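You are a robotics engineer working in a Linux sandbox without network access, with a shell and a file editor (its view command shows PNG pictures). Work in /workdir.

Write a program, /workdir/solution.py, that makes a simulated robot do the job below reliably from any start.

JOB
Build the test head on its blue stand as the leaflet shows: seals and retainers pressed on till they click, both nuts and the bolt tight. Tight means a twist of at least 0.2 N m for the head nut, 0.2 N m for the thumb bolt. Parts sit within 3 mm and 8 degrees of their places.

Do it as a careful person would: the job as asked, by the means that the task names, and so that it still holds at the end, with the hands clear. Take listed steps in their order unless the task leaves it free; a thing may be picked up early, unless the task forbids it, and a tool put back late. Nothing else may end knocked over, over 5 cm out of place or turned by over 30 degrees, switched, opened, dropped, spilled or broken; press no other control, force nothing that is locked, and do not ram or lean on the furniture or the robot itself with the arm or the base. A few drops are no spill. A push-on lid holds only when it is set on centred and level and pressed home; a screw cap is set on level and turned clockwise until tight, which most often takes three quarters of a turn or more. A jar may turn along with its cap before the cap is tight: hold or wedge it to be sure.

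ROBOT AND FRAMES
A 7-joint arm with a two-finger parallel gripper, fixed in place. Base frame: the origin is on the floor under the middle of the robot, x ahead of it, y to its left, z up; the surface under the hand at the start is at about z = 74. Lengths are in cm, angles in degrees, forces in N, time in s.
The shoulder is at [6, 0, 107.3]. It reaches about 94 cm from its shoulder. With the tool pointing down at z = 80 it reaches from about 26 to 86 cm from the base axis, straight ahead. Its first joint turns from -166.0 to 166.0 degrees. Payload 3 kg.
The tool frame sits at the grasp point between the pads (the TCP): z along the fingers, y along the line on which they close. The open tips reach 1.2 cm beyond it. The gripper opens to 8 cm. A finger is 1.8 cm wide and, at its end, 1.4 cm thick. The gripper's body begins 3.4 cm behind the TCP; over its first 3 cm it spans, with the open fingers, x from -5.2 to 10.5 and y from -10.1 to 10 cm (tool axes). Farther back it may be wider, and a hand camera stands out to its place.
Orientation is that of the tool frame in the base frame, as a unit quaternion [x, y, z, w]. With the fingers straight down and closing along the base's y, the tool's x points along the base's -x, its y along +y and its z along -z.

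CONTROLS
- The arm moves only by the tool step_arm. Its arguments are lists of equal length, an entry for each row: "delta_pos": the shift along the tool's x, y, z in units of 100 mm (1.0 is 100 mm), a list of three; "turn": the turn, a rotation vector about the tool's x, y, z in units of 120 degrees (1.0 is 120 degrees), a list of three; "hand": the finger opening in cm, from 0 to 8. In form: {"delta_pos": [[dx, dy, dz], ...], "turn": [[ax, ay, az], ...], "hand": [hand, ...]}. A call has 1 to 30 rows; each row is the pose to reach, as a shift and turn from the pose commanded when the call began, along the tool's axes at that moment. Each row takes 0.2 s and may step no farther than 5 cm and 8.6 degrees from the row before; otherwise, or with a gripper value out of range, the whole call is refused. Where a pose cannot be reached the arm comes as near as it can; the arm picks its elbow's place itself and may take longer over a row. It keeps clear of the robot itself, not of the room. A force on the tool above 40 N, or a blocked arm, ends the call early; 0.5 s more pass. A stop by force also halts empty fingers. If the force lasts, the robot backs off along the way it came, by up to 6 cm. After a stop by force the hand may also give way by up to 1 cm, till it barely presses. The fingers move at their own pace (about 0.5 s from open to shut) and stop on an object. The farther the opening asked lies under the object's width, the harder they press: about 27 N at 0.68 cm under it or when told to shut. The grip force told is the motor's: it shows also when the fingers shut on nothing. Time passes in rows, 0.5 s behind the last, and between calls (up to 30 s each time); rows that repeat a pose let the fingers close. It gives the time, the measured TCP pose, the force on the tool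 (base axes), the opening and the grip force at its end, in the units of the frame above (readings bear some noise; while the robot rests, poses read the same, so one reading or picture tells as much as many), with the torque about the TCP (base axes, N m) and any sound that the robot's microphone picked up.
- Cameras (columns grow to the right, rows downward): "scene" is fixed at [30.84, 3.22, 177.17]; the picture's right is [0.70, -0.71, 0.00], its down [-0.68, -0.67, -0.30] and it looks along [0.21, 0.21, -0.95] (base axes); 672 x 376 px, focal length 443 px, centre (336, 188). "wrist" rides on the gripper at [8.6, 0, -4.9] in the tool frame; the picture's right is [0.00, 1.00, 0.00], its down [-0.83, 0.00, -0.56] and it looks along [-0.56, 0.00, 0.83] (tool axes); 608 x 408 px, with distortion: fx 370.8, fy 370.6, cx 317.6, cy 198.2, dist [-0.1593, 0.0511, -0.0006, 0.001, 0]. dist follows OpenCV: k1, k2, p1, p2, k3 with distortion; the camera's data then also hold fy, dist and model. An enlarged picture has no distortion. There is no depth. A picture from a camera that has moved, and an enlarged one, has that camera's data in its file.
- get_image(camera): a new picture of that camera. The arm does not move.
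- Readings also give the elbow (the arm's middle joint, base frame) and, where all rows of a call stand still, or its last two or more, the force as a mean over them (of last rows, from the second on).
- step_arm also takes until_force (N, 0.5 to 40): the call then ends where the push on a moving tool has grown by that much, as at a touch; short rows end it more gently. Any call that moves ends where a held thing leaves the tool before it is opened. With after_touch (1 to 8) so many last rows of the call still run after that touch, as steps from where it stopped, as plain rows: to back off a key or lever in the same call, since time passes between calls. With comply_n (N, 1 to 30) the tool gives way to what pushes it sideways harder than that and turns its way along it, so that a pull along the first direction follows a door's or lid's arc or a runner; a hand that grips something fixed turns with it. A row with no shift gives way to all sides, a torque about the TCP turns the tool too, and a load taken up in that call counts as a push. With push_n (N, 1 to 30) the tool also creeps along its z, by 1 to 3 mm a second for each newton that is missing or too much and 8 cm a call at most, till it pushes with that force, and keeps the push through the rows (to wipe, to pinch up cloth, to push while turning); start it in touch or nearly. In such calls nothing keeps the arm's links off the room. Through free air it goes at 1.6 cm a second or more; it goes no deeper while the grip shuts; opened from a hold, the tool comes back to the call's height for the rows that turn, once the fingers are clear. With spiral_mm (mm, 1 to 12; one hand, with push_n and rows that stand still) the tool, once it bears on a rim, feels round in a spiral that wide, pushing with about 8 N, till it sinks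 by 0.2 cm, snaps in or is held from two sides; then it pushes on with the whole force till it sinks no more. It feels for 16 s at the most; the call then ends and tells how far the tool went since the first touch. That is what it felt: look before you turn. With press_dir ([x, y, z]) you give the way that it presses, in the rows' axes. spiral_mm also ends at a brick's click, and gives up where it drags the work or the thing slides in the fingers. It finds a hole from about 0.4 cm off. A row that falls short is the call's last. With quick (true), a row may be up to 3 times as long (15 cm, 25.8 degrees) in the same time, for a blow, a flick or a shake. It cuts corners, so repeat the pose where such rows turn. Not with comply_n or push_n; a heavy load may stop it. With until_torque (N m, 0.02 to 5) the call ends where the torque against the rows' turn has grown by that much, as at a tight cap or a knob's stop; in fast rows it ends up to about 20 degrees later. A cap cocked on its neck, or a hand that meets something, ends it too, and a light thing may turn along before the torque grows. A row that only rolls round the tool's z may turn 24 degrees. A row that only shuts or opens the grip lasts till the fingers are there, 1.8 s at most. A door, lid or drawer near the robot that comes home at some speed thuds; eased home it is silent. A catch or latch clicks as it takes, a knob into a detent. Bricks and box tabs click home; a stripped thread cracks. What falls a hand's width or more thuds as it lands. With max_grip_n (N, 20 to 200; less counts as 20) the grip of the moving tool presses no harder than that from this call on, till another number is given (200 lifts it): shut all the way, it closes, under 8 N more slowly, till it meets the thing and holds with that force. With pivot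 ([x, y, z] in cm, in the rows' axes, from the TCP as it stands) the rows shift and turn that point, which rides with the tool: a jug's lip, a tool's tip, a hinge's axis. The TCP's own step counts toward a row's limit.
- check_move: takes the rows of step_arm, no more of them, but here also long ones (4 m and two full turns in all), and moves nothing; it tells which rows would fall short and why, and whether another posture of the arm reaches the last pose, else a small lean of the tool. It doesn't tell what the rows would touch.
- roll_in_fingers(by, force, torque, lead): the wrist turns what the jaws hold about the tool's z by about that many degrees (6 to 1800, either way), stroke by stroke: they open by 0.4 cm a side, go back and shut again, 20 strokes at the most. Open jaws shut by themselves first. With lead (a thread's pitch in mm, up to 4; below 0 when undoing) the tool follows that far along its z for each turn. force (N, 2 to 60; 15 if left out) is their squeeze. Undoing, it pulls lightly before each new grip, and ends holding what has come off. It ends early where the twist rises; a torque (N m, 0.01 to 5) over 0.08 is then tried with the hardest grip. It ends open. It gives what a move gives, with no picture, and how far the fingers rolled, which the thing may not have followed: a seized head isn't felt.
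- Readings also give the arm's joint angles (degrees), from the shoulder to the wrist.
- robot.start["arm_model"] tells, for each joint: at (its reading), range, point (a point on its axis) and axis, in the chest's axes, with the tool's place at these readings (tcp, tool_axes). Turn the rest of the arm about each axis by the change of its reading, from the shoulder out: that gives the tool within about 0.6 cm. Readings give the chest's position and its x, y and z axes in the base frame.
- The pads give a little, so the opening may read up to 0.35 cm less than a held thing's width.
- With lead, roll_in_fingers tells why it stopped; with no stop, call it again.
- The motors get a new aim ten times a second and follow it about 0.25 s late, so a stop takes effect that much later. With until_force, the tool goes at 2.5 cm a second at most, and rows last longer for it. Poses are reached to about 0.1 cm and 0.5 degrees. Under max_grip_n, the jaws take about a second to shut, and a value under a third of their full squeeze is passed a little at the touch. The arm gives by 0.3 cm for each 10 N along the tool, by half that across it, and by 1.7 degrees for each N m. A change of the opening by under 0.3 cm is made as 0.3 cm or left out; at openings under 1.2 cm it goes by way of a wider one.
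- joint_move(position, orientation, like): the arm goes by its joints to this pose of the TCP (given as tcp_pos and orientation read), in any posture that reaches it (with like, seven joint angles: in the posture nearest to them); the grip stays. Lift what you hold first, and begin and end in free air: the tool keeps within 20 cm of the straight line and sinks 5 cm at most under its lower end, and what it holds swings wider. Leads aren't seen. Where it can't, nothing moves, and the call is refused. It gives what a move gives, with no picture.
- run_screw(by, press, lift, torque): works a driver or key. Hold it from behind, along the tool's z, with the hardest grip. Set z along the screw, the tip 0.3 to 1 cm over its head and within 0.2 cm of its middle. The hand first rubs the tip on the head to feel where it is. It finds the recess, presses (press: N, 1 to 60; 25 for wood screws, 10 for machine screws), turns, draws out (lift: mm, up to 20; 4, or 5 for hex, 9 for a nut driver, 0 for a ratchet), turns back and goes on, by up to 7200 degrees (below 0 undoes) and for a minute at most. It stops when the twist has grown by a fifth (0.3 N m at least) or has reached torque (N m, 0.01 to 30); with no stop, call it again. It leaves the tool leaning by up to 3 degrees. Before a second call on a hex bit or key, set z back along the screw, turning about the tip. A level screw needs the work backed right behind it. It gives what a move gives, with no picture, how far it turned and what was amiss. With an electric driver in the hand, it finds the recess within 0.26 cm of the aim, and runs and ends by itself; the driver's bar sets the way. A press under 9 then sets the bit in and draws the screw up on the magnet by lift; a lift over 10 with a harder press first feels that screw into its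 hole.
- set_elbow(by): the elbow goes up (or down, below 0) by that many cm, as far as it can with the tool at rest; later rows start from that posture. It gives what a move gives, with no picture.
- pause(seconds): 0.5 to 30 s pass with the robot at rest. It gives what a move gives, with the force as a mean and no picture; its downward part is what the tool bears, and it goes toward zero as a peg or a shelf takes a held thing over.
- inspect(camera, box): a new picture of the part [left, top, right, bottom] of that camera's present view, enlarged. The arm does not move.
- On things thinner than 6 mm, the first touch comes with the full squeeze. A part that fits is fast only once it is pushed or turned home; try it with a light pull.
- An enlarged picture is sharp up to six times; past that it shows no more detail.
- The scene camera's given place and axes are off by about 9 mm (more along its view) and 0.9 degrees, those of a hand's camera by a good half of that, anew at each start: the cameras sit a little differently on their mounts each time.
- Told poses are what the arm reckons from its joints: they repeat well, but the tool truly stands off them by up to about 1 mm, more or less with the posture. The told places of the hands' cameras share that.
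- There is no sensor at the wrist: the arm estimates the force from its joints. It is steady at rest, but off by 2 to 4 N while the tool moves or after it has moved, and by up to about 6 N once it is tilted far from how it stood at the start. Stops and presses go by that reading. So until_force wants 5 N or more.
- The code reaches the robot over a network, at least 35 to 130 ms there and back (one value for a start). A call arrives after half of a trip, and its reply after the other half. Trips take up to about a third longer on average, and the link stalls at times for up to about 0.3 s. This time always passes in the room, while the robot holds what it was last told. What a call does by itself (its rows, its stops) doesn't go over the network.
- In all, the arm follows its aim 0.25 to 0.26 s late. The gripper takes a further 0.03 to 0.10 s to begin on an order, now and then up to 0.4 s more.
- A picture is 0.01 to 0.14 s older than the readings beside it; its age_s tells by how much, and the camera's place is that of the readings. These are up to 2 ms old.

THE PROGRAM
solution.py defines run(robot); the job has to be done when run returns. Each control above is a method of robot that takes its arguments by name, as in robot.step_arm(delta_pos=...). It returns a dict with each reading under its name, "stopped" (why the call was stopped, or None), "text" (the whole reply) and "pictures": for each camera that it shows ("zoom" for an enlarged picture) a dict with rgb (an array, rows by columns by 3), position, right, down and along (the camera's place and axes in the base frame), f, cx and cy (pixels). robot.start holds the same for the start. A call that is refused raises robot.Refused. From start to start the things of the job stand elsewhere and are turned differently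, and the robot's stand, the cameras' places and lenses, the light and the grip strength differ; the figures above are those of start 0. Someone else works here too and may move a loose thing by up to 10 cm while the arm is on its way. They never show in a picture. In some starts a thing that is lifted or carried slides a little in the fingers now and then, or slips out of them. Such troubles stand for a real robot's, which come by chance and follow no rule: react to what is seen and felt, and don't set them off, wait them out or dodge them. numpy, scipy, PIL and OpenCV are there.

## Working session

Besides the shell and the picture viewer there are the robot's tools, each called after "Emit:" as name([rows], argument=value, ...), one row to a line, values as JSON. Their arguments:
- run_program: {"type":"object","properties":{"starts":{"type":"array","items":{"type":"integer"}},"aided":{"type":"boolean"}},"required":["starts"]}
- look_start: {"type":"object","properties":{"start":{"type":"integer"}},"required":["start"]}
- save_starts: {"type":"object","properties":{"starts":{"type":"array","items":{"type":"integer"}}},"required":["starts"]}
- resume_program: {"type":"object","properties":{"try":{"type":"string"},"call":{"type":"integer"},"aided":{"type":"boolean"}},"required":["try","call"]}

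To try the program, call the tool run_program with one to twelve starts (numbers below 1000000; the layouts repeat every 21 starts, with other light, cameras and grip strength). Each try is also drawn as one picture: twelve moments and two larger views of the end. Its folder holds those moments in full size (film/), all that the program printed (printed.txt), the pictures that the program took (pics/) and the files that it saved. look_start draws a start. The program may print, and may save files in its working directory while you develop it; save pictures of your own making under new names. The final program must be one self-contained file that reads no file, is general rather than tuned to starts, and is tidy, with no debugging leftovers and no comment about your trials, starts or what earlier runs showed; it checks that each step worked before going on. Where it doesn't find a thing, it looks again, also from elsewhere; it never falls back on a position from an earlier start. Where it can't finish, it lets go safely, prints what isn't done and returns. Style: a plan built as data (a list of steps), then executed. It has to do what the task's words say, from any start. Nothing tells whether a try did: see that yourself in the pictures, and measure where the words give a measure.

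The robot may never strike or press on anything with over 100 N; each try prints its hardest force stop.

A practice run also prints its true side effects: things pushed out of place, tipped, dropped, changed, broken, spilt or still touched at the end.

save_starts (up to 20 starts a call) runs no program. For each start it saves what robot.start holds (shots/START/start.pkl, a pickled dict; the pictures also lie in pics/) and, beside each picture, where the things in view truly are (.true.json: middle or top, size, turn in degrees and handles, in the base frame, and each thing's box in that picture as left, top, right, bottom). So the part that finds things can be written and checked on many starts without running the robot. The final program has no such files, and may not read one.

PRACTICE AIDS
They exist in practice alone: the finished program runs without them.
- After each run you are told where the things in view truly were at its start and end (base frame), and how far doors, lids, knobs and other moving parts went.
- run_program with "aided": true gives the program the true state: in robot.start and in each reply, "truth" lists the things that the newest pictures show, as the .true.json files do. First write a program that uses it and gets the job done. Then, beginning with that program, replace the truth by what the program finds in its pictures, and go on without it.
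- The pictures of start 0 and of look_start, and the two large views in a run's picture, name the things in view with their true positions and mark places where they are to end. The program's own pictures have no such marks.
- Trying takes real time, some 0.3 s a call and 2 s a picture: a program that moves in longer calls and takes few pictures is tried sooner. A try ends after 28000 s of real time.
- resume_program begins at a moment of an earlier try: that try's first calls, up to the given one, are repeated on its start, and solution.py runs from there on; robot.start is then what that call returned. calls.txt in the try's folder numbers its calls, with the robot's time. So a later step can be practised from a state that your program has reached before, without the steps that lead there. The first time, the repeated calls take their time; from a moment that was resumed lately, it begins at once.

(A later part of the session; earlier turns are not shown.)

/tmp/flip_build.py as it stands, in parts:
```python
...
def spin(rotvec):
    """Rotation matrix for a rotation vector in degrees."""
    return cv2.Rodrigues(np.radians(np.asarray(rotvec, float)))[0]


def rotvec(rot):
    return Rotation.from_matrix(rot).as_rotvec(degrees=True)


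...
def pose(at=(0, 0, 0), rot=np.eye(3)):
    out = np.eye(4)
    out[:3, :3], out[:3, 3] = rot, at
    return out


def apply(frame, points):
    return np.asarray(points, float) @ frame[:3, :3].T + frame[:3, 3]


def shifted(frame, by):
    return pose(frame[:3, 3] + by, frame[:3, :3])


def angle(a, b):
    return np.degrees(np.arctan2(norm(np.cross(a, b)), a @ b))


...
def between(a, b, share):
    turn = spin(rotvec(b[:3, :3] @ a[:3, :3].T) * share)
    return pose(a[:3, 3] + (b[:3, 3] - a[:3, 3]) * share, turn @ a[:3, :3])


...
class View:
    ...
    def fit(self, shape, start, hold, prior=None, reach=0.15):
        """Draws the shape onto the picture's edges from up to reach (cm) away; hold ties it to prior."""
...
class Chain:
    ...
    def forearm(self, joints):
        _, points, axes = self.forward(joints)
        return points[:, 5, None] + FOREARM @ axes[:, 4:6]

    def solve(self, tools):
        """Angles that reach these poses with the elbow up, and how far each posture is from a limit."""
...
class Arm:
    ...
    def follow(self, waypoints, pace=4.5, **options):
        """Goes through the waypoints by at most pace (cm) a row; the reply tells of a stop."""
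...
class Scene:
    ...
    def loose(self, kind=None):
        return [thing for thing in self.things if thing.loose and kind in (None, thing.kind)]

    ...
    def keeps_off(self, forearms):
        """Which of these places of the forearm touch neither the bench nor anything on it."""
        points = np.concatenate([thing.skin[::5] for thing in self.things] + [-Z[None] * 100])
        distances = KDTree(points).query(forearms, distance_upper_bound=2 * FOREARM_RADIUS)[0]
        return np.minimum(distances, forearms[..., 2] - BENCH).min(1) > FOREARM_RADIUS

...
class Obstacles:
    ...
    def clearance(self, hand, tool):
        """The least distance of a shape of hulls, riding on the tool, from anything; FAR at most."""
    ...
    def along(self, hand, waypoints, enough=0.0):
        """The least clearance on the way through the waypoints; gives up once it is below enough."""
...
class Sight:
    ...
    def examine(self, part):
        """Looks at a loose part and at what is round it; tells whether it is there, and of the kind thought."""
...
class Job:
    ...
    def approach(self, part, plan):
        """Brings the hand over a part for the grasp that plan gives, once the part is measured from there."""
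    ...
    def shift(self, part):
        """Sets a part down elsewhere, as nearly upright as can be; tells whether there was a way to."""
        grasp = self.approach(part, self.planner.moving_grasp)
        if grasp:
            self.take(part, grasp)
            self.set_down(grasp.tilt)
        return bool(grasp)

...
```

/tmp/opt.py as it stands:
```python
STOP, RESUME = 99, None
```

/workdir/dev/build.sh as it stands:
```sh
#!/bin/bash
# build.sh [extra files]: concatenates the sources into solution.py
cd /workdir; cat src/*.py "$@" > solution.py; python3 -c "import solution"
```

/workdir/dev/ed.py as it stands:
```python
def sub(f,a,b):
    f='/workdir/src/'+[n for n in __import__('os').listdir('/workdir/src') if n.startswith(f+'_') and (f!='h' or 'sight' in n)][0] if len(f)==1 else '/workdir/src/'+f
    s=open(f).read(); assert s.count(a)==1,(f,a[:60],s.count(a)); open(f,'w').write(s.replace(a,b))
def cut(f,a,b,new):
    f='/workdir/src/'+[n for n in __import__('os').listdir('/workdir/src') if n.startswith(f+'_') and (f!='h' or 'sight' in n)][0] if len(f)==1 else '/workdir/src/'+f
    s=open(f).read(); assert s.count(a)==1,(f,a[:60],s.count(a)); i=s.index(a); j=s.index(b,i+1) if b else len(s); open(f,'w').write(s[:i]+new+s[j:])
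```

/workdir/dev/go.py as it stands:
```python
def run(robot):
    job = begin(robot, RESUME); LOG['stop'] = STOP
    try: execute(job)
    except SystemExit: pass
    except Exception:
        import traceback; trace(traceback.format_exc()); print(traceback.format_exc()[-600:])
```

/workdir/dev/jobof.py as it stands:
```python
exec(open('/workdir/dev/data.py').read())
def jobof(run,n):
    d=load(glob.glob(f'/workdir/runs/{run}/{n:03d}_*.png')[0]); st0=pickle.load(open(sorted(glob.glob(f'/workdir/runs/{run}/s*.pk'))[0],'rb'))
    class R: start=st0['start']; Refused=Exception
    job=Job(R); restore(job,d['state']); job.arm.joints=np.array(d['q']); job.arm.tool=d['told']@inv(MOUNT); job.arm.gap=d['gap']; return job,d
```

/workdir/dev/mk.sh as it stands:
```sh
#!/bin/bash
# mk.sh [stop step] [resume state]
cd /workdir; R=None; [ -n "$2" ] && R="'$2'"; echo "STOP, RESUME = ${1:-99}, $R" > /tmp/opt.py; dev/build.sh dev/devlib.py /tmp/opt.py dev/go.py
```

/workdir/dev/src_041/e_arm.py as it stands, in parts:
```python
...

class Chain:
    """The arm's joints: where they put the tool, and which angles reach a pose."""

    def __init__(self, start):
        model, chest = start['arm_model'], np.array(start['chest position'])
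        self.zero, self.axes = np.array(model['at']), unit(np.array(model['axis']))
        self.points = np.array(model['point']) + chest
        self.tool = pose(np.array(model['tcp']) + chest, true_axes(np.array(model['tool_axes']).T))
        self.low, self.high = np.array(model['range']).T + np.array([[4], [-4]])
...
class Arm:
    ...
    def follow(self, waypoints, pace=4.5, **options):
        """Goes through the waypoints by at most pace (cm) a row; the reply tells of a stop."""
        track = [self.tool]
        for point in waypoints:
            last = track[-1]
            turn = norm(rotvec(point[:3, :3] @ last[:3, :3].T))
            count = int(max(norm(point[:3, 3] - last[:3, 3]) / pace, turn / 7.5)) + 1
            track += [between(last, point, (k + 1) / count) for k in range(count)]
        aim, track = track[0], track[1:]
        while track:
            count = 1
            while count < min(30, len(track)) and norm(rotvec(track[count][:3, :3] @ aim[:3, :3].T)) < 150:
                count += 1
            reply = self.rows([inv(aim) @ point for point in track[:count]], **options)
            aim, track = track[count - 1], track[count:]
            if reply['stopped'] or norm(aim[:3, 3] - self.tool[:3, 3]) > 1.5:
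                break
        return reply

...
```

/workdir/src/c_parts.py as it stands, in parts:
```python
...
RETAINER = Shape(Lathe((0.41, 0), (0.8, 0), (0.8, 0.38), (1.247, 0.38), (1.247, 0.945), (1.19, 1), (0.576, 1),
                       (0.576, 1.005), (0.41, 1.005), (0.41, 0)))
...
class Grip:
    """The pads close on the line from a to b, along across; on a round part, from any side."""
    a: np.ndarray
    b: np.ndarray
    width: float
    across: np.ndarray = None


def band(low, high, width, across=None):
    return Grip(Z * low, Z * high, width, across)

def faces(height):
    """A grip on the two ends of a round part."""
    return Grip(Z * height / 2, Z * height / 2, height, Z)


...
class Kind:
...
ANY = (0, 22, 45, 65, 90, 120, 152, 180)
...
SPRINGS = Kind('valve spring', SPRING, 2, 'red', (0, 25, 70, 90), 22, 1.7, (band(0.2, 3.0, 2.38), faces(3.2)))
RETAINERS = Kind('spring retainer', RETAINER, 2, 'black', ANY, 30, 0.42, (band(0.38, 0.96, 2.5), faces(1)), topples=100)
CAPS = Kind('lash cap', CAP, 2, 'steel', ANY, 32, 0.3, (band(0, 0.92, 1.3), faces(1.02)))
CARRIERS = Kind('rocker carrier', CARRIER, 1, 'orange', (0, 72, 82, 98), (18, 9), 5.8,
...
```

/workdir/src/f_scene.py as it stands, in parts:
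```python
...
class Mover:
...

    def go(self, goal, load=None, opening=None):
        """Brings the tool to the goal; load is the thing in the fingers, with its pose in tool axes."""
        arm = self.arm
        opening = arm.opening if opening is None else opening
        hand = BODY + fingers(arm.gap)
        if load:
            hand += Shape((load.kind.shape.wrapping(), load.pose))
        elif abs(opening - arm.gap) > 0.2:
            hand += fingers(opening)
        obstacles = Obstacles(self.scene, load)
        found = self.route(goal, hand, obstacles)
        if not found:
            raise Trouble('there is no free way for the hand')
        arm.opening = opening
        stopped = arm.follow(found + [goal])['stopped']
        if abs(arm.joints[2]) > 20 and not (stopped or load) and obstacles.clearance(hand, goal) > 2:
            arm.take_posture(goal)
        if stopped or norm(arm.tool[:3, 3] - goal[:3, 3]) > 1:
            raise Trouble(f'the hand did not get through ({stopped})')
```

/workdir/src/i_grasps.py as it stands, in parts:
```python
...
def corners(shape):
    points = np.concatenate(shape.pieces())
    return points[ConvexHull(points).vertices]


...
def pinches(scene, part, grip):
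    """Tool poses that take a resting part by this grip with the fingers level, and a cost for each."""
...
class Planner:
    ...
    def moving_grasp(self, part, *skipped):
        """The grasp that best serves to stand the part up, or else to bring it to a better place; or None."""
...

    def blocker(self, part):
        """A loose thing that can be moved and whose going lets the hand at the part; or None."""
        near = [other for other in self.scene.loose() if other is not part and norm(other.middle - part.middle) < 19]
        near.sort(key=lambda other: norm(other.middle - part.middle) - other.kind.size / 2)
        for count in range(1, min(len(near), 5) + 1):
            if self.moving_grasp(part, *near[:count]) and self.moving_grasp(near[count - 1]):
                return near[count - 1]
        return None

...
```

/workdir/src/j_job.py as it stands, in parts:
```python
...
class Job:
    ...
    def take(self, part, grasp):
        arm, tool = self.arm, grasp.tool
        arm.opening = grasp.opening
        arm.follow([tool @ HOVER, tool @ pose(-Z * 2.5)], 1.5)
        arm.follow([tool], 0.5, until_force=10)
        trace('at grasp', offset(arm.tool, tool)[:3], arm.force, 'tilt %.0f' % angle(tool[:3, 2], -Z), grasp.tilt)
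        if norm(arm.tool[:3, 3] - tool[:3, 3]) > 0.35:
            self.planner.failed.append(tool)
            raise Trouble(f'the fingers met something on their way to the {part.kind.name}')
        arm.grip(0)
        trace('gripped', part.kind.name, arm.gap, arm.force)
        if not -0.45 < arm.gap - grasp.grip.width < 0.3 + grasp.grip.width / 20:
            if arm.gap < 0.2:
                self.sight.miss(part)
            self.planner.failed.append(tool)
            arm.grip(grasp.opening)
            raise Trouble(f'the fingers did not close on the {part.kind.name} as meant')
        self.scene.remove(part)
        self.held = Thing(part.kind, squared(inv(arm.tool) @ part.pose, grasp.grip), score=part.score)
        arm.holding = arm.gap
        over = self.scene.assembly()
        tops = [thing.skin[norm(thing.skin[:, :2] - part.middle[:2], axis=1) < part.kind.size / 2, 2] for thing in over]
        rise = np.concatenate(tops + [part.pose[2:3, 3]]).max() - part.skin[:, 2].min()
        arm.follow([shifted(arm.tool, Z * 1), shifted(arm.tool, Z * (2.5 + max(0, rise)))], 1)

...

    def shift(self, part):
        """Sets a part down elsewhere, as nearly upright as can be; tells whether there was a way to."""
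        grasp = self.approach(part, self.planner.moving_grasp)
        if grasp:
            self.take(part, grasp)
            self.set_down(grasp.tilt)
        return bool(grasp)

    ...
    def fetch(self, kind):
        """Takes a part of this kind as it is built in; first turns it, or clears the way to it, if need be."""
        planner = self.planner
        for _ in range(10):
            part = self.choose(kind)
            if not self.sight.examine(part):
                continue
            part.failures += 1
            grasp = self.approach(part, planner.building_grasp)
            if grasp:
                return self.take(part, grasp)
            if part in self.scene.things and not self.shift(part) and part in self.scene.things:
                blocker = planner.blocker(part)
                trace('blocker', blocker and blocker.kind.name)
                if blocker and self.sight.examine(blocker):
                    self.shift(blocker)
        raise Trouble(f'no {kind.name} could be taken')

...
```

View /tmp/sheet.png

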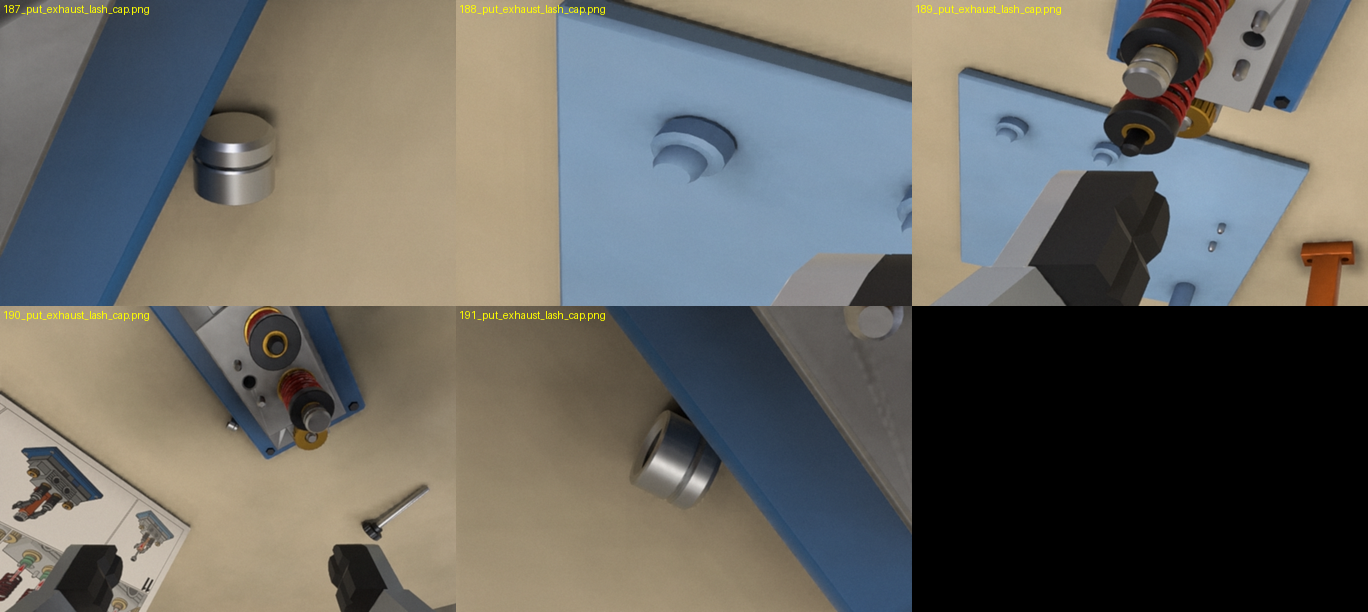

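```bash
cd /workdir && cat src/h_sight.py
```

```text
# ---------------------------------------------------------------- finding and measuring things

SURVEY = ((30, -6), (38, 14), (2, 12), (-30, 10), (-30, -8), (0, -8))       # in the stand's axes
FARTHER = ((16, 2), (-16, 2), (55, -5), (-50, 0), (55, 22), (-40, 25), (25, 28), (15, -18), (-15, -18))


def standing(at, yaw):
    return pose((at[0], at[1], BENCH), spin(Z * yaw))


def on_bench():
    """The hold of a thing that stands level: it may only slide and turn."""
    return stiffness((3, 3, 0.02), (0.1, 0.1, 10))


def find_blue(view, shape, areas, yaws):
    """The best fit of a blue fixture among the blue patches of a picture."""
    best = Fit(np.eye(4))
    for level in (0.15, 0.4, 0.65):
        blue = (view.tone[..., 2] - view.tone[..., 0] > level).astype(np.uint8)
        for contour in cv2.findContours(blue, cv2.RETR_EXTERNAL, cv2.CHAIN_APPROX_SIMPLE)[0]:
            middle, sides, turn = cv2.minAreaRect(view.on_level(contour[:, 0], BENCH + 1)[:, :2].astype(np.float32))
            if areas[0] < sides[0] * sides[1] < areas[1] and norm(middle) < 110:
                guesses = [standing(middle, yaw) for yaw in yaws(middle, turn + 90 * (sides[0] < sides[1]))]
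                for found in view.seek(shape, guesses, 4, 0.35, level=True)[:1]:
                    fit = view.fit(shape, found.pose, stiffness((3, 3, 0.5), (0.5, 0.5, 10)), reach=0.6)
                    middle_seen = view.holds(view.project(fit.pose[:3, 3]), 40)
                    best = fit if middle_seen and fit.score > best.score else best
    return best


class Sight:
    """Finds the fixtures and the parts, and keeps the scene up to date."""

    def __init__(self, arm, scene, mover):
        self.arm, self.scene, self.mover, self.eye = arm, scene, mover, Eye(arm, scene)
        self.blanks = []        # places that looked like a part from afar, but not from near
        self.hint = None        # where a part went missing

    # viewpoints

    def look_from(self, camera, yaw, tilt):
        self.mover.go(pose(camera, upright(yaw, tilt) @ MOUNT[:3, :3]) @ inv(MOUNT))
        return self.eye.view()

    def look_down(self, point, distance=38, turn=0):
        """A whole picture from above the point, or as nearly above it as the arm reaches; or None."""
        obstacles = Obstacles(self.scene)
        tools = [self.eye.aim(point, heading(point) + turn, tilt, distance, 0.12) for tilt in range(26, -30, -9)]
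        for tool, room in zip(tools, self.arm.chain.solve(tools)[1]):
            if room > 3 and obstacles.clearance(BODY + fingers(OPEN), tool) > 2:
                self.mover.go(tool, opening=OPEN)
                return self.eye.view()
        return None

    def face(self, part, distance):
        """Brings the camera to where it sees a part slantwise and unhidden, from a new side; tells if it could."""
        arm, middle = self.arm, part.middle
        ways = [(heading(middle) + turn, tilt) for turn in range(-180, 180, 30) for tilt in (0, 14, -14)]
        tools = [self.eye.aim(middle, yaw, tilt, distance, 0.12) for yaw, tilt in ways]
        joints, room = arm.chain.solve(tools)
        obstacles, points = Obstacles(self.scene), part.skin[::len(part.skin) // 30 + 1]
        ranked = []
        for i in np.flatnonzero(room > 3):
            eye = (tools[i] @ MOUNT)[:3, 3]
            hidden = self.scene.screen(eye, middle, part.kind.size / 2, part).hides(points, eye, 0.3).mean()
            again = sum(angle(eye - middle, other - middle) < 35 for other in part.eyes[-3:])
            ranked.append((4 * hidden + 3 * again + abs(ways[i][1]) / 30 + abs(joints[i, 6]) / 200
                           + abs(joints[i, 6] - arm.joints[6]) / 400, i))
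        for _, i in sorted(ranked):
            if obstacles.clearance(BODY + fingers(OPEN), tools[i]) > 1.5:
                self.mover.go(tools[i], opening=OPEN)
                part.eyes.append((tools[i] @ MOUNT)[:3, 3])
                return True
        return False

    def close_view(self, points, margin, *skipped):
        """An enlarged picture of what lies within margin of the points; the skipped things hide nothing."""
        middle = (points.min(0) + points.max(0)) / 2
        view = self.eye.view(around(points, margin)).coarse(middle)
        radius = norm(points - middle, axis=1).max() + margin
        view.screen = view.hand + self.scene.screen(view.eye, middle, radius, *skipped)
        return view

    # the fixtures

    def find_stand(self):
        def facing_robot(middle, yaw):
            return [yaw + 180 * (abs(wrap(yaw + 90 - heading(middle))) > 90) + more for more in range(-9, 10, 3)]

        first = heading(self.arm.tool[:3, 3])
        for more in (0, -35, 35, -70, 70, -105, 105, -140, 140):
            yaw = np.clip(wrap(first + more), -150, 150)
            view = self.look_from(spin(Z * yaw) @ (50, 0, BENCH + 52), yaw, 18)
            fit = find_blue(view, STAND, (150, 380), facing_robot)
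            if fit.score > 0.55:
                return self.scene.add(STANDS, standing(fit.pose[:3, 3], heading(fit.pose[:3, 0])), loose=False)
        raise Trouble('the stand is not to be seen')

    def find_leaflet(self, view):
        guesses = [self.scene.stand.pose @ pose(Y * 22, spin(Z * yaw)) for yaw in np.arange(-24, 25, 1.5)]
        rough = [found for x in (-10, 0, 10) for found in
                 view.seek(LEAFLET, [shifted(guess, guess[:3, 0] * x) for guess in guesses], 9, 0.6, level=True)[:2]]
        fits = [view.fit(LEAFLET, view.seek(LEAFLET, [found.pose], 3, 0.3, level=True)[0].pose, on_bench(), reach=1)
                for found in rough]
        return max(fits, key=lambda fit: fit.score).pose

    def find_board(self):
        def any_side(_, yaw):
            return [yaw + side + more for side in (0, 90, 180, 270) for more in (-3, 0, 3)]

        scene = self.scene
        for place in ((28, 0, 0), (-28, 0, 0), (45, 5, 0), (0, 0, 0), (35, 18, 0), (-45, 5, 0)):
            view = self.look_down(apply(scene.stand.pose, place), 44)
            if view:
                fit = find_blue(view, BOARD, (400, 900), any_side)
                fit = view.fit(BOARD, standing(fit.pose[:3, 3], heading(fit.pose[:3, 0])), on_bench(), reach=0.6)
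                trace('board', '%.2f' % fit.score, fit.pose[:3, 3], heading(fit.pose[:3, 0]))
                if fit.score > 0.45:
                    scene.remove(scene.board)
                    scene.board = scene.add(BOARDS, standing(fit.pose[:3, 3], heading(fit.pose[:3, 0])), loose=False)
                    scene.hues[1:] = [np.median(view.hues(1)[view.silhouette(scene.board.shape)], 0)]
                    return
        raise Trouble('the kitting board is not to be seen')

    def set_up(self):
        """Finds the stand, the leaflet and the board, and how the camera sits."""
        scene, eye = self.scene, self.eye
        scene.things = []
        stand = scene.stand = self.find_stand()
        yaw = heading(stand.pose[:3, 1])
        wide = self.look_from(apply(stand.pose, (0, -6, 52)), yaw, 0)
        scene.leaflet = scene.add(LEAFLETS, self.find_leaflet(wide), loose=False)
        views = []
        for turn, tilt, distance in ((0, 22, 27), (-85, 0, 27), (0, -8, 30), (85, 0, 27), (160, 0, 27), (90, 25, 26)):
            self.mover.go(eye.aim(apply(stand.pose, Z * 3), yaw + turn, tilt, distance, 0.1))
            views.append(eye.view(stand.skin))
        eye.calibrate(views, stand)
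        scene.leaflet.pose = self.find_leaflet(eye.place(wide))
        hues, covered = wide.hues(2), grown(wide.silhouette(stand.shape + scene.leaflet.shape + wide.hand), 8)
        near = (norm(wide.ground(BENCH) - stand.pose[:3, 3], axis=2) < 20) & ~covered & (hues.sum(2) > -0.1)
        scene.hues = [np.median(hues[near], 0)]
        self.find_board()
        scene.footings = [point for thing in scene.things for point in thing.skin[::5] if point[2] < BENCH + 1]

    # loose parts

    def tell(self, point, kinds, *skipped):
        """What part, of one of these kinds, is seen at the point; or None."""
        found, views = [], {}
        for kind in kinds:
            if sum(thing.kind is kind for thing in self.scene.assembly()) == kind.count:
                continue
            margin = 2.6 if kind.size < 4 else 10.5
            if margin not in views:
                views[margin] = self.close_view(point[None], margin, *skipped)
            fit = identify(self.scene, views[margin], kind, point)
            found.append(Thing(kind, fit.pose, score=fit.score))
            if fit.score > 0.7:
                break
        if found: trace('   tell', point[:2], *['%s %.2f/%.0f' % (p.kind.name.split()[-1], p.score, p.lean) for p in found])
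        return max([part for part in found if part.score > part.kind.least], key=self.scene.merit, default=None)

    def bench_in(self, view, seen, covered):
        """Which pixels of a whole picture look at the bench, or at things on it; notes where it is bare."""
        scene, ground = self.scene, view.ground(BENCH)
        known = cv2.erode(scene.solid() | scene.bare, disc(2))
        known = known[scene.cells(ground.reshape(-1, 3))].reshape(covered.shape) > 0
        steps = norm(cv2.morphologyEx(cv2.GaussianBlur(view.tone, (0, 0), 1.2), cv2.MORPH_GRADIENT, disc(2)), axis=2)
        count, labels = cv2.connectedComponents((~grown(~seen['bench'] | covered | (steps > 0.13), 2)).astype(np.uint8))
        bench = (np.bincount(labels[known & (labels > 0)], minlength=count) > 200)[labels]
        near = (norm(ground[..., :2], axis=2) < 105) & (norm(ground - view.eye, axis=2) < 70)
        scene.bare[scene.cells(ground[bench & near])] = True
        inside = np.zeros(covered.shape, np.uint8)
        if (bench | known).any():
            cv2.fillConvexPoly(inside, cv2.convexHull(cv2.findNonZero((bench | known).astype(np.uint8))), 1)
        return near & grown(inside, 2)

    def scan(self, view):
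        """Drops the parts that a whole picture shows to be gone, and adds those that are new."""
        scene, middle = self.scene, view.on_level(view.centre, BENCH)
        seen, edge = layers(scene, view, middle), 0.35 / view.pixel_size(middle)
        masks = {thing: view.silhouette(BOARD_PEGS.at(thing.pose) if thing is scene.board else thing.shape)
                 for thing in scene.things}
        hand = view.silhouette(view.hand)
        for part in scene.loose():
            own = masks[part] & ~np.any([mask for thing, mask in masks.items() if thing is not part] + [hand], axis=0)
            if (view.holds(view.project(part.skin)).all() and own.sum() > 0.7 * masks[part].sum()
                    and seen['part'][own].mean() < 0.15):
                self.miss(part)
        covered = grown(hand, 3 * edge) | grown(masks[scene.leaflet], 2.5 * edge)
        inside = self.bench_in(view, seen, covered | masks[scene.stand]) & ~covered
        for colour, area, kinds in SEARCHES:
            unknown = inside & seen[colour]
            for thing in scene.things:
                if colour == 'grey' or not thing.kind.decks or thing is scene.board:
                    unknown &= ~grown(masks[thing], edge)
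            for point in patches(view, unknown, area)[:8]:
                point, pixel = scene.meeting(view.eye, point), view.project(point).round().astype(int)
                if not unknown[pixel[1], pixel[0]] and any(masks[p][pixel[1], pixel[0]] for p in scene.loose()):
                    continue
                if any(tried is kinds and norm(point - blank) < 1 for blank, tried in self.blanks):
                    continue
                part = self.tell(point, kinds)
                if part and self.admit(part):
                    masks[part] = view.silhouette(part.shape)
                    unknown &= ~grown(masks[part], edge)
                else:
                    self.blanks.append((point, kinds))

    def admit(self, part):
        """Takes a newly seen part into the scene, in the stead of what was thought to be there."""
        scene, kind = self.scene, part.kind
        if any(thing.kind is kind and norm(thing.middle - part.middle) < 1.5 for thing in scene.assembly()):
            return False
        for other in scene.loose():
            if norm(other.middle - part.middle) < (max(1, 0.6 * kind.size) if other.kind is kind else 1):
                scene.remove(other)
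        scene.things.append(part)
        spare = max(0, sum(thing.kind is kind for thing in scene.things) - kind.count)
        for other in sorted(scene.loose(kind), key=lambda other: other.score)[:spare]:
            if other.merit < 0.5:
                scene.remove(other)
        if part.merit > 0.6:
            scene.footings.append(part.middle)
        return part in scene.things

    def miss(self, part):
        trace('missed', part.kind.name, part.middle)
        self.scene.remove(part)
        self.hint = part.middle

    def survey(self):
        for x, y in SURVEY:
            view = self.look_down(apply(self.scene.stand.pose, (x, y, 0)))
            if view:
                self.scan(view)

    def comb(self, kind, turn):
        """Looks for a grey part on the stand itself, where it does not stand out by its colour."""
        scene = self.scene
        if kind.colour in TINTS or scene.loose(kind) or not self.look_down(scene.stand.middle, 30, turn):
            return
        for point in strays(scene, self.close_view(scene.stand.skin, 1, *scene.assembly())):
            part = self.tell(point, [kind])
            if part and part.merit > 0.45 and self.admit(part):
                return

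    def search(self, kind):
        """Looks about, wider and wider and from several sides, till a promising part of this kind is known."""
        scene = self.scene
        places = [apply(scene.stand.pose, (x, y, 0)) for x, y in SURVEY + FARTHER]
        views = [(place, 38, 0) for place in places] + [(place, 30, turn) for turn in (80, -80) for place in places[:8]]
        if self.hint is not None:
            hint = np.r_[self.hint[:2], BENCH]
            views[:len(SURVEY)] = sorted(views[:len(SURVEY)], key=lambda view: norm(view[0] - hint))
            views = [(hint, 36, 0), (hint, 30, 100), (hint, 30, -100)] + views
        for count, (place, distance, turn) in enumerate(views):
            if any(part.failures < 4 for part in scene.loose(kind)):
                return
            if count % 5 == 0:
                self.blanks = []
            if count % 10 == 9:     # it may have been taken for something else
                scene.things = [thing for thing in scene.things if not thing.loose or thing.score > 0.55]
            view = self.look_down(place, distance, turn)
            if view:
                self.scan(view)
            if count in (2, 8, 13, 18):
                self.comb(kind, wrap(count * 45))
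        if not scene.loose(kind):
            raise Trouble(f'no {kind.name} is to be seen')
        for part in scene.loose(kind):
            part.failures = 0

    def measure(self, part, least):
        """Puts a resting part's pose right, unless it is hidden from here; drops the part if it is gone."""
        scene, kind = self.scene, part.kind
        view = self.close_view(part.skin, 1.2, part)
        if view.screen.hides(part.skin[::7], view.eye).mean() > 0.5:
            trace('hidden', kind.name)
            return True
        fit = fit_resting(scene, view, kind, [part.pose], 0.9)
        if fit.score < (0.75 if kind.size < 4 else 0.4):
            other = identify(scene, view, kind, apply(part.pose, kind.thickest))
            near = norm(apply(other.pose, kind.middle) - part.middle) < kind.size
            fit = other if near and other.score > fit.score + 0.02 else fit
        trace('measure', kind.name, '%.2f' % fit.score, fit.pose[:3, 3] - part.pose[:3, 3], 'lean %.0f' % angle(fit.pose[:3, 2], Z), check(kind, fit.pose))
        if fit.score < least:
            self.miss(part)
        else:
            part.pose, part.score = fit.pose, fit.score
        return fit.score >= least

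    def follow_board(self, view):
        """Puts the board's place right, if this picture shows that it has been pushed."""
        board = self.scene.board
        if view.holds(view.project(board.skin)).mean() > 0.5:
            found = view.seek(BOARD, [board.pose], 3, 0.15, level=True)[0]
            kept = view.fit(BOARD, board.pose, stiffness(0.002, 0.002), reach=0.3)
            moved = view.fit(BOARD, found.pose, stiffness(1, 1), reach=0.3)
            trace('   board %.2f %.2f' % (kept.score, moved.score), offset(moved.pose, board.pose)[:3])
            if moved.score > max(0.45, kept.score + 0.15):
                board.pose = standing(moved.pose[:3, 3], heading(moved.pose[:3, 0]))

    def examine(self, part):
        """Looks at a loose part and at what is round it; tells whether it is there, and of the kind thought."""
        if not self.face(part, 27):
            self.miss(part)
            return False
        view = self.eye.view()
        self.follow_board(view)
        if self.measure(part, part.kind.least - 0.03) and part.score < 0.55:
            rivals = next(kinds for _, _, kinds in SEARCHES if part.kind in kinds)
            other = self.tell(apply(part.pose, part.kind.thickest), [k for k in rivals if k is not part.kind], part)
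            if other and self.scene.merit(other) > self.scene.merit(part) + 0.03:
                self.miss(part)
                self.admit(other)
        self.scan(view)
        return part in self.scene.things

    # parts in the fingers and on the stand

    def drift(self, view, near, *skipped):
        """The small move that takes the assembly from its known place to where this picture shows it."""
        things = [thing for thing in self.scene.assembly() if thing.kind is not SPRINGS and thing not in skipped]
        shape = sum((thing.shape for thing in things), Shape()).at(pose(-near))
        hiding = self.scene.screen(view.eye, near, 8, *things)
        fit = replace(view, screen=view.screen + hiding).fit(shape, pose(near), stiffness((0.1, 0.1, 0.05), 0.08))
        trace('   drift %.2f' % fit.score, fit.pose[:3, 3] - near)
        return fit.pose @ pose(-near)

    def measure_held(self, part, view):
        """Puts right how the part sits in the fingers; its pose is in tool axes."""
        expected = view.tool @ part.pose
        view, shape = looks(self.scene, view, part.kind, expected[:3, 3])
        shape, axes = shape.at(part.pose), view.tool[:3, :3]
        hold = stiffness((0.15, 0.06, 0.15), (0.8, 3, 1), axes)
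        depth = np.r_[unit(apply(expected, part.kind.middle) - view.eye), 0, 0, 0]
        guesses = [view.tool @ pose(rot=spin(Y * turn)) for turn in (0, -3, 3, -6, 6, -10, 10, -15, 15)]
        starts = [view.tool] + [found.pose for found in view.seek(shape, guesses, 0.8, 0.04)[:2]]
        firm = hold + np.outer(depth, depth) / 0.02 ** 2
        fits = [view.fit(shape, start, firm, view.tool, reach=0.1) for start in starts]
        fit = max(fits, key=lambda fit: fit.score + 0.03 * (fit is fits[0]))
        slid = norm(fit.pose[:3, 3] - view.tool[:3, 3])
        if slid > (0.35 if part.kind is SPRINGS else 0.15):
            fit = view.fit(shape, fit.pose, hold, view.tool, reach=0.1)
        elif part.kind is SPRINGS and angle(fit.pose[:3, 2], axes[:, 2]) < 5:
            fit.pose = view.tool    # the ends of its coil are too uneven to tell so small a move
        step = offset(inv(view.tool) @ fit.pose, np.eye(4))  #DEV
        part.pose = inv(view.tool) @ fit.pose @ part.pose
        trace('   held', part.kind.name, *['%.2f' % f.score for f in fits], 'slid %.2f' % slid, step[:3], np.degrees(step[3:]), check(part.kind, view.tool @ part.pose))
        return fit.score

    def measure_bolt(self, bolt):
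        """Puts right how the bolt sits in the fingers: its knob may have slid, and its tip swung about that."""
        def seen(height, around_it):
            frame = self.arm.tool @ bolt.pose @ pose(Z * height)
            view, shape = self.close_view(apply(frame, around_it), 1.6), BOLT.at(pose(-Z * height))
            view.screen = view.hand
            start = view.seek(shape, [frame], 1.1, 0.03)[0].pose
            fit = view.fit(shape, start, stiffness((0.1, 0.1, 0.003), 0.2, view.frame[:3, :3]), reach=0.06)
            trace('   bolt', '%.2f' % fit.score, apply(inv(view.tool), fit.pose[:3, 3]) - apply(bolt.pose, Z * height))
            return apply(inv(view.tool), fit.pose[:3, 3]), apply(inv(view.tool), view.eye), fit.score

        length = BOLTS.core
        knob, _, knob_score = seen(length, [-Z * 0.8, Z * 0.2])
        bolt.pose = shifted(bolt.pose, knob - apply(bolt.pose, Z * length))
        tip, eye, tip_score = seen(0, [Z * 0, Z * 1])
        tips = tip + np.outer(np.arange(-3, 3, 0.01), unit(tip - eye))
        tip = tips[abs(norm(tips - knob, axis=1) - length).argmin()]
        turn = swing(bolt.pose[:3, 2], knob - tip)
        bolt.pose = pose(knob, turn) @ pose(-knob) @ bolt.pose
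        trace('   swung', rotvec(turn), check(BOLTS, self.arm.tool @ bolt.pose))
        return min(knob_score, tip_score)

    def height(self, part, axis, above):
        """How high the foot is of a part that stands on this axis, by its portion above that height; or None."""
        shape = part.kind.shape
        view = self.close_view(apply(part.pose, shape.skin()[shape.skin()[:, 2] > above]), 0.6, part)
        guess = pose((*axis, part.pose[2, 3]), part.pose[:3, :3])
        found = view.seek(shape, [shifted(guess, -Z * drop) for drop in (0, 0.15, 0.3)], 0.15, 0.03)[0].pose
        fit = view.fit(shape, found, stiffness((0.005, 0.005, 0.3), 0.1), guess, reach=0.08)
        trace('   height %.2f' % fit.score)
        return fit.pose[2, 3] if fit.score > 0.4 else None

    def on_axis(self, kind, target, heights, *skipped):
        """The best fit of a part that sits over its place on the stand, at about one of these heights."""
        skin = apply(target, kind.shape.skin())
        view = self.close_view(np.r_[skin + Z * min(heights), skin + Z * max(heights)], 1.5, *skipped)
        screen, view.screen = view.screen, view.hand + kind.shape.at(target)
        drift = self.drift(view, target[:3, 3], *skipped)
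        view.screen, target = screen, drift @ target
        painted, shape = looks(self.scene, view, kind, target[:3, 3])
        guesses = [target @ pose(Z * height) for height in heights]
        fits = [painted.fit(shape, start, stiffness((0.05, 0.05, 0.4), (2, 2, 1)),
                            pose((*target[:2, 3], start[2, 3]), target[:3, :3]), reach=0.15)
                for start in guesses[:1] + [found.pose for found in painted.seek(shape, guesses, 0.3, 0.04)[:2]]]
        likes = [likeness(self.scene, view, kind, fit) for fit in fits]
        best = fits[np.argmax(likes)]
        best.score *= min(1, max(likes) / 0.3)
        trace('   on axis', kind.name, '%.2f %.2f' % (best.score, max(likes)), apply(inv(target), best.pose[:3, 3]), 'lean %.1f' % angle(best.pose[:3, 2], Z), check(kind, best.pose))
        return replace(best, pose=inv(drift) @ best.pose)
```

```bash
cd /workdir && cp -r src dev/src_045 && cat dev/ed.py && python3 - <<'EOF'
exec(open('/workdir/dev/ed.py').read())
sub('e','''class Chain:''','''def stepped(waypoints, pace):
    """The way through the waypoints, in steps that are at most pace long and turn no more than a row may."""
    track = list(waypoints[:1])
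    for a, b in zip(waypoints, waypoints[1:]):
        count = int(max(norm(b[:3, 3] - a[:3, 3]) / pace, norm(rotvec(b[:3, :3] @ a[:3, :3].T)) / 7.5)) + 1
        track += [between(a, b, (k + 1) / count) for k in range(count)]
    return track


class Chain:''')
cut('e','        track = [self.tool]\n','        while track:','''        aim, *track = stepped([self.tool, *waypoints], pace)
''')
sub('f','''    def go(self, goal, load=None, opening=None):''','''    def lowered(self, across, goal, hand, obstacles):
        """The way across, sunk where there is room, so that a thing that slips out does not fall far."""
        way, ends = np.array(stepped(across, 2)), (self.arm.tool[2, 3], goal[2, 3])
        heights = way[:, 2, 3].copy()
        for i, tool in enumerate(way):
            for height in np.arange(heights[i] - 1, min(ends), -1):
                if obstacles.clearance(hand, shifted(tool, Z * (height - tool[2, 3]))) < 2:
                    break
                heights[i] = height
        heights[[0, -1]] = np.maximum(heights[[0, -1]], ends)
        slopes = heights - 2 * abs(np.subtract.outer(*[np.arange(len(way))] * 2))
        heights = slopes.max(1)
        hump = np.minimum(np.maximum.accumulate(heights), np.maximum.accumulate(heights[::-1])[::-1])
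        way[:, 2, 3] = np.minimum(way[:, 2, 3], hump)
        joints, room = self.arm.chain.solve(way)
        free = min(1.2, obstacles.along(hand, across)) - 0.1
        clear = self.scene.keeps_off(self.arm.chain.forearm(joints)).all() and obstacles.along(hand, way, free) >= free
        return list(way) if clear and room.min() >= 0 else across

    def go(self, goal, load=None, opening=None):''')
sub('f','''        stopped = arm.follow(found + [goal])['stopped']''','''        way, pace = (self.lowered(found, goal, hand, obstacles), 2.4) if load else (found, 4.5)
        stopped = arm.follow(way + [goal], pace)['stopped']''')
EOF
sed -n 1,200p dev/devlib.py | head -150; cat dev/t4.py
```

```text
def sub(f,a,b):
    f='/workdir/src/'+[n for n in __import__('os').listdir('/workdir/src') if n.startswith(f+'_') and (f!='h' or 'sight' in n)][0] if len(f)==1 else '/workdir/src/'+f
    s=open(f).read(); assert s.count(a)==1,(f,a[:60],s.count(a)); open(f,'w').write(s.replace(a,b))
def cut(f,a,b,new):
    f='/workdir/src/'+[n for n in __import__('os').listdir('/workdir/src') if n.startswith(f+'_') and (f!='h' or 'sight' in n)][0] if len(f)==1 else '/workdir/src/'+f
    s=open(f).read(); assert s.count(a)==1,(f,a[:60],s.count(a)); i=s.index(a); j=s.index(b,i+1) if b else len(s); open(f,'w').write(s[:i]+new+s[j:])

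import pickle, time, os, json
from PIL import Image
np.set_printoptions(precision=2, suppress=True, linewidth=200)
LOG = dict(n=0, tag='v', truth=None, calls=0, time=0, name='')
def trace(*a):
    with open('log.txt', 'a') as f: print('[%d %.0f %s]' % (LOG['calls'], LOG['time'], LOG['name'][:3]), *a, file=f)
class Spy:
    """saves every picture with its camera data"""
    def __init__(s, robot, start=None): s._r = robot; s.start = {**(start or {}), **{k: v for k, v in robot.start.items() if not (start and k == 'pictures')}}; s.Refused = robot.Refused; s.last = s.start
    def __getattr__(s, name):
        f = getattr(s._r, name)
        def call(**kw):
            LOG['calls'] += 1
            if LOG['time'] > 2500: print('DEV TIME CAP'); raise SystemExit
            r = f(**kw)
            if 'tcp_pos' in r:
                s.last = r; LOG['time'] = r['time']
                extra = {k: v for k, v in r.items() if v and k not in ('text', 'time', 'tcp_pos', 'orientation', 'wrist_force', 'moment', 'finger_gap', 'grasp_force', 'joint angles', 'elbow', 'chest position', 'chest axes', 'pictures', 'truth') and not k.startswith(('joints allow', 'stopped in', 'mean force', 'stops so'))}
                if 'stopped' in extra: extra['stopped'] = extra['stopped'].split(';')[0].replace('the force on the tool changed by as much as was asked', 'FORCE').replace('stopped in ', '')
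                lines = [l for l in r['text'].split('\n') if l.split(':')[0] not in r]
                if extra or lines: trace('   >>', name, extra, lines)
            if name == 'inspect':
                p = r['pictures']['zoom']; nm = '%03d_%s' % (LOG['n'], LOG['tag']); LOG['n'] += 1; LOG['truth'] = r.get('truth'); LOG.setdefault('all', []).extend(r.get('truth') or []); LOG['name'] = nm
                Image.fromarray(p['rgb']).save(nm + '.png', compress_level=1)
                d = {k: v for k, v in p.items() if k != 'rgb'}; d.update(truth=r.get('truth'), name=nm, gap=s.last['finger_gap'], box=kw['box'], q=s.last['joint angles'])
                if 'job' in LOG: d['state'] = state(LOG['job'])
                pickle.dump(d, open(nm + '.pkl', 'wb'))
            return r
        return call
def state(job):
    return dict(C=job.sight.eye.correction, hues=job.scene.hues, bare=np.packbits(job.scene.bare), foot=list(job.scene.footings), things=[(t.kind.name, t.pose, t.loose, t.score) for t in job.scene.things], calls=LOG['calls'], n=LOG['n'],
                held=(job.held.kind.name, job.held.pose) if job.held else None, opening=job.arm.opening, built={k.name: job.scene.things.index(t) for k, t in getattr(job, 'built', {}).items() if t in job.scene.things}, done=[0] * len(getattr(job, 'done', [])), tried={k.name: v for k, v in getattr(job, 'tried', {}).items()}, clicks=list(getattr(job.arm, 'clicks', [])))
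def restore(job, st):
    kinds = {k.name: k for k in globals().values() if isinstance(k, Kind)}
    sc = job.scene; sc.things[:] = [Thing(kinds[n], p, l, s) for n, p, l, s in st['things']]; sc.hues = st.get('hues'); job.sight.eye.correction = st['C']
    if 'bare' in st: sc.bare = np.unpackbits(st['bare']).reshape(sc.bare.shape) > 0; PL = {p.name: p for _, p in PLAN if p}; job.built = {PL[k]: sc.things[i] for k, i in st['built'].items()}; job.done = st['done']; job.tried = {PL[k]: v for k, v in st['tried'].items()}; job.arm.clicks = st.get('clicks', [])
    sc.footings = st.get('foot') or [p for t in sc.things if not t.loose for p in t.skin[::5] if p[2] < BENCH + 1]
    for t in sc.things:
        if t.kind.name in ('stand', 'leaflet', 'kitting board'): setattr(sc, t.kind.name.split()[-1], t)
    job.held = Thing(kinds[st['held'][0]], st['held'][1]) if st['held'] else None; job.arm.opening = st['opening']
def save(job, name):
    job.arm.rows([np.eye(4)])
    pickle.dump(dict(state(job), start={k: v for k, v in job.arm.robot.start.items()}), open(name + '.pk', 'wb')); trace('SAVED', name, 'call', LOG['calls']); print('saved', name, LOG['calls'])
def begin(robot, path=None):
    st = pickle.load(open('/workdir/runs/' + path, 'rb')) if path else None
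    job = Job(Spy(robot, st and st['start']))
    if st: restore(job, st); LOG['calls'] = st['calls']
    LOG['job'] = job
    return job
def truth_of(job, name):
    S = job.scene.stand.pose
    return [(np.round(apply(inv(S), t['centre']), 2).tolist(), t['tilt']) for t in LOG['truth'] or [] if name in t['name'] and 'centre' in t and norm(apply(inv(S), t['centre'])[:2]) < 9]
TRUE_NAMES={'bright intake valve':INTAKE,'black exhaust valve':EXHAUST,'cylinder head':HEADS,'head nut':NUTS,'spring seat':SEATS,'stem seal':SEALS,'valve spring':SPRINGS,'spring retainer':RETAINERS,'lash cap':CAPS,'rocker carrier':CARRIERS,'thumb bolt':BOLTS}
def check(kind, frame):
    ts = [t for t in LOG['truth'] or [] if TRUE_NAMES.get(t['name']) is kind and 'centre' in t]
    if not ts: return ''
    m = apply(frame, kind.middle); t = min(ts, key=lambda t: norm(m - t['centre']))
    return '| err %s t%s' % ((m - t['centre']).round(2), t['tilt'])
def checkpoint(job):
    job.arm.rows([np.eye(4)]); n = len(job.done)
    pickle.dump(dict(state(job), start=dict(job.arm.robot.start)), open('s%02d.pk' % n, 'wb')); trace('SAVED s%02d' % n, 'call', LOG['calls'])
    if n >= LOG.get('stop', 99): raise SystemExit
# planner on the true scenes of the data set
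exec(open('/workdir/dev/data.py').read())
def work(run):
    st=dict(load(sorted(glob.glob(run+'/*_wide.png'))[0])['state'],start=pickle.load(open(RUNS[0]+'/end.pk','rb'))['start'])
    class R: start=st['start']; Refused=Exception
    job=Job(R); restore(job,st); sc=job.scene; out=[]
    sc.hues=hues_of(run); job.sight.tell=lambda *a:None
    for f in sorted(glob.glob(run+'/*_wide.png')): job.sight.scan(opened(f)[0])
    for k,t in enumerate(parts_of(run)):
        kind=TN[t['name']]; c=np.array(t['centre'])
        if t['tilt']==0 and kind.round: sc.add(kind,pose((*c[:2],t['foot_top_z'][0]))); continue
        f=glob.glob(run+'/*_close%02d.png'%k)
        if not f: out.append('no picture '+kind.name); continue
        v=opened(f[0])[0].coarse(c); L=layers(sc,v,c); p=c
        if kind.core:
            m=L['part']&(norm(v.ground(BENCH+1)-c,axis=2)<6)&~grown(v.silhouette(sc.stand.shape),3); d=cv2.distanceTransform(m.astype(np.uint8),cv2.DIST_L2,3); p=v.on_level(np.array(np.unravel_index(d.argmax(),d.shape)[::-1]),BENCH+1)
        fit=identify(sc,v,kind,p); sc.add(kind,fit.pose).score=fit.score
    sc.footings+=[p.middle for p in sc.loose()]
    for p in sc.loose():
        t0=time.time(); g=job.planner.building_grasp(p)
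        if not g:
            g=job.planner.moving_grasp(p); s='%s r%.0f lean%.0f sc%.2f:'%(p.kind.name.split()[-1],norm(p.middle[:2]),p.lean,p.score)
            if g:
                held=replace(p,pose=inv(g.tool)@p.pose); job.arm.tool=g.tool
                try: T=job.planner.setting_down(held,g.tilt,g.grip.width+1.6); th=Thing(p.kind,T@held.pose); s+=' tilt %.0f>%.0f w%.1f lean>%.0f drop %.2f r%.0f'%(np.degrees(np.arcsin(g.tool[2,0])),g.tilt,g.grip.width,th.lean,th.skin[:,2].min()-BENCH,norm(th.middle[:2]))
                except Trouble as e: s+=' NO SPOT'
            else: b=job.planner.blocker(p); s+=' BLOCKED by %s'%(b and b.kind.name)
            out.append(s+' %.1fs'%(time.time()-t0))
    return run[-2:]+' (%d) '%len(sc.loose())+'\n   '.join(out)
if __name__=='__main__':
    with Pool(2) as P: print('\n'.join(P.map(work,[r for r in RUNS if r[-2:] in sys.argv[1:]],1)))
```

```bash
cd /workdir && python3 - <<'EOF'
exec(open('/workdir/dev/ed.py').read())
sub('c','''    across: np.ndarray = None


def band''','''    across: np.ndarray = None
    leeway: float = 0.45    # how much narrower than its width the part may turn out in the fingers


def band''')
sub('c','''RETAINERS = Kind('spring retainer', RETAINER, 2, 'black', ANY, 30, 0.42, (band(0.38, 0.96, 2.5), faces(1)), topples=100)''',
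'''RETAINERS = Kind('spring retainer', RETAINER, 2, 'black', ANY, 30, 0.42, (band(0.38, 0.96, 2.5), faces(1)),
                 topples=100)''')
sub('i','''    def blocker(self, part):''','''    def freeing_grasp(self, part):
        """A grasp from whatever side is free, to bring a small part out of a corner as it lies; or None."""
        kind, best = part.kind, (np.inf, None)
        for yaw in range(0, 180, 12) if kind.size < 4 else ():
            across = spin(Z * (yaw + 4 * part.failures))[:, 0] @ part.pose[:3, :3]
            width = np.ptp(corners(kind.shape) @ across)
            grip = Grip(kind.middle, kind.middle, width, across, leeway=width - 0.25)
            cost, _, grasp = self.grasp(part, grip, *pinches(self.scene, part, grip))
            if cost < best[0]:
                best = cost, replace(grasp, tilt=np.degrees(np.arcsin(grasp.tool[2, 0])))
        return best[1]

    def blocker(self, part):''')
sub('j','if not -0.45 < arm.gap - grasp.grip.width','if not -grasp.grip.leeway < arm.gap - grasp.grip.width')
sub('j','''    def shift(self, part):
        """Sets a part down elsewhere, as nearly upright as can be; tells whether there was a way to."""
        grasp = self.approach(part, self.planner.moving_grasp)''','''    def shift(self, part, plan=None):
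        """Sets a part down elsewhere, as nearly upright as can be; tells whether there was a way to."""
        grasp = self.approach(part, plan or self.planner.moving_grasp)''')
sub('j','''                if blocker and self.sight.examine(blocker):
                    self.shift(blocker)''','''                if not blocker:
                    self.shift(part, planner.freeing_grasp)
                elif self.sight.examine(blocker):
                    self.shift(blocker)''')
sub('h','return fit.pose[2, 3] if fit.score > 0.4 else None','return fit.pose[2, 3] if fit.score > 0.33 else None')
EOF
dev/mk.sh; cat > /tmp/t.py <<'EOF'
exec(open('/workdir/dev/jobof.py').read())
job,d=jobof('045_start67',191)
for p in job.scene.loose(): print(p.kind.name,p.middle,p.lean,p.score)
cap=[p for p in job.scene.loose(CAPS)][0]
for k in range(3):
  cap.failures=k
  t0=time.time(); print(job.planner.moving_grasp(cap)); g=job.planner.freeing_grasp(cap); print(time.time()-t0)
  if g: print(g.tool,g.grip.width,g.opening,g.tilt, apply(inv(g.tool),cap.middle), angle(g.tool[:3,1],cap.pose[:3,2]))
EOF
OMP_NUM_THREADS=1 python3 /tmp/t.py; grep -n "SAVED\|TROUBLE" runs/045_start67/log.txt | tail -12; grep -n "SAVED\|TROUBLE" runs/045_start68/log.txt | tail -6
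```

```text
rocker carrier [77.86 24.39 77.76] 0.11162712006104585 0.7403964320240076
thumb bolt [24.97 51.01 75.28] 91.06795812829164 0.48586101938725934
lash cap [49.22 42.   74.68] 91.01018492002824 0.5717570172751575
None
1.8589653968811035
[[-0.73 -0.67 -0.15 49.59]
 [-0.65  0.74 -0.14 42.33]
 [ 0.21  0.   -0.98 75.43]
 [ 0.    0.    0.    1.  ]] 1.4637139395783176 2.4637139395783176 12.000000000000002 [0.33 0.   0.84] 29.298496114210135
None
2.3471639156341553
[[-0.81 -0.56 -0.17 49.92]
 [-0.55  0.83 -0.12 42.47]
 [ 0.21  0.   -0.98 75.43]
 [ 0.    0.    0.    1.  ]] 1.5225597926087056 2.5225597926087056 12.000000000000002 [ 0.67 -0.    0.91] 37.29431546427991
None
1.6016323566436768
[[-0.77 -0.62 -0.16 49.89]
 [-0.6   0.79 -0.13 42.52]
 [ 0.21  0.   -0.98 75.49]
 [ 0.    0.    0.    1.  ]] 1.4967829541417528 2.4967829541417528 12.000000000000002 [ 0.66 -0.    0.97] 33.29618329402689
227:[403 894 135] TROUBLE it slipped in the fingers
249:[447 974 146] SAVED s17 call 447
272:[493 1059 161] SAVED s18 call 493
284:[510 1083 166] SAVED s19 call 510
291:[521 1097 167] SAVED s20 call 521
302:[538 1122 172] SAVED s21 call 538
309:[549 1137 173] SAVED s22 call 549
320:[566 1158 178] SAVED s23 call 566
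327:[576 1182 181] TROUBLE it slipped in the fingers
376:[749 1466 283] TROUBLE no lash cap could be taken
422:[973 1868 407] TROUBLE no lash cap could be taken
472:[1272 2389 574] TROUBLE no lash cap could be taken
358:[692 1334 236] TROUBLE no rocker carrier is to be seen
371:[779 1474 277] TROUBLE no rocker carrier is to be seen
383:[863 1617 317] TROUBLE no rocker carrier is to be seen
394:[946 1755 356] TROUBLE no rocker carrier is to be seen
407:[1032 1898 396] TROUBLE no rocker carrier is to be seen
419:[1119 2039 436] TROUBLE no rocker carrier is to be seen
```

```bash
cd /workdir && sed -n '572,582p' runs/045_start67/calls.txt | cut -c1-150; dev/mk.sh 99 045_start67/s23.pk; cat dev/go.py
```

```text
572 1172.9 s step_arm
573 1174.5 s step_arm
574 1175.4 s step_arm
575 1177.0 s step_arm
576 1181.9 s step_arm
577 1182.7 s step_arm
578 1184.5 s step_arm
579 1189.0 s step_arm
580 1189.0 s inspect
581 1191.6 s step_arm
582 1191.7 s inspect
def run(robot):
    job = begin(robot, RESUME); LOG['stop'] = STOP
    try: execute(job)
    except SystemExit: pass
    except Exception:
        import traceback; trace(traceback.format_exc()); print(traceback.format_exc()[-600:])
```

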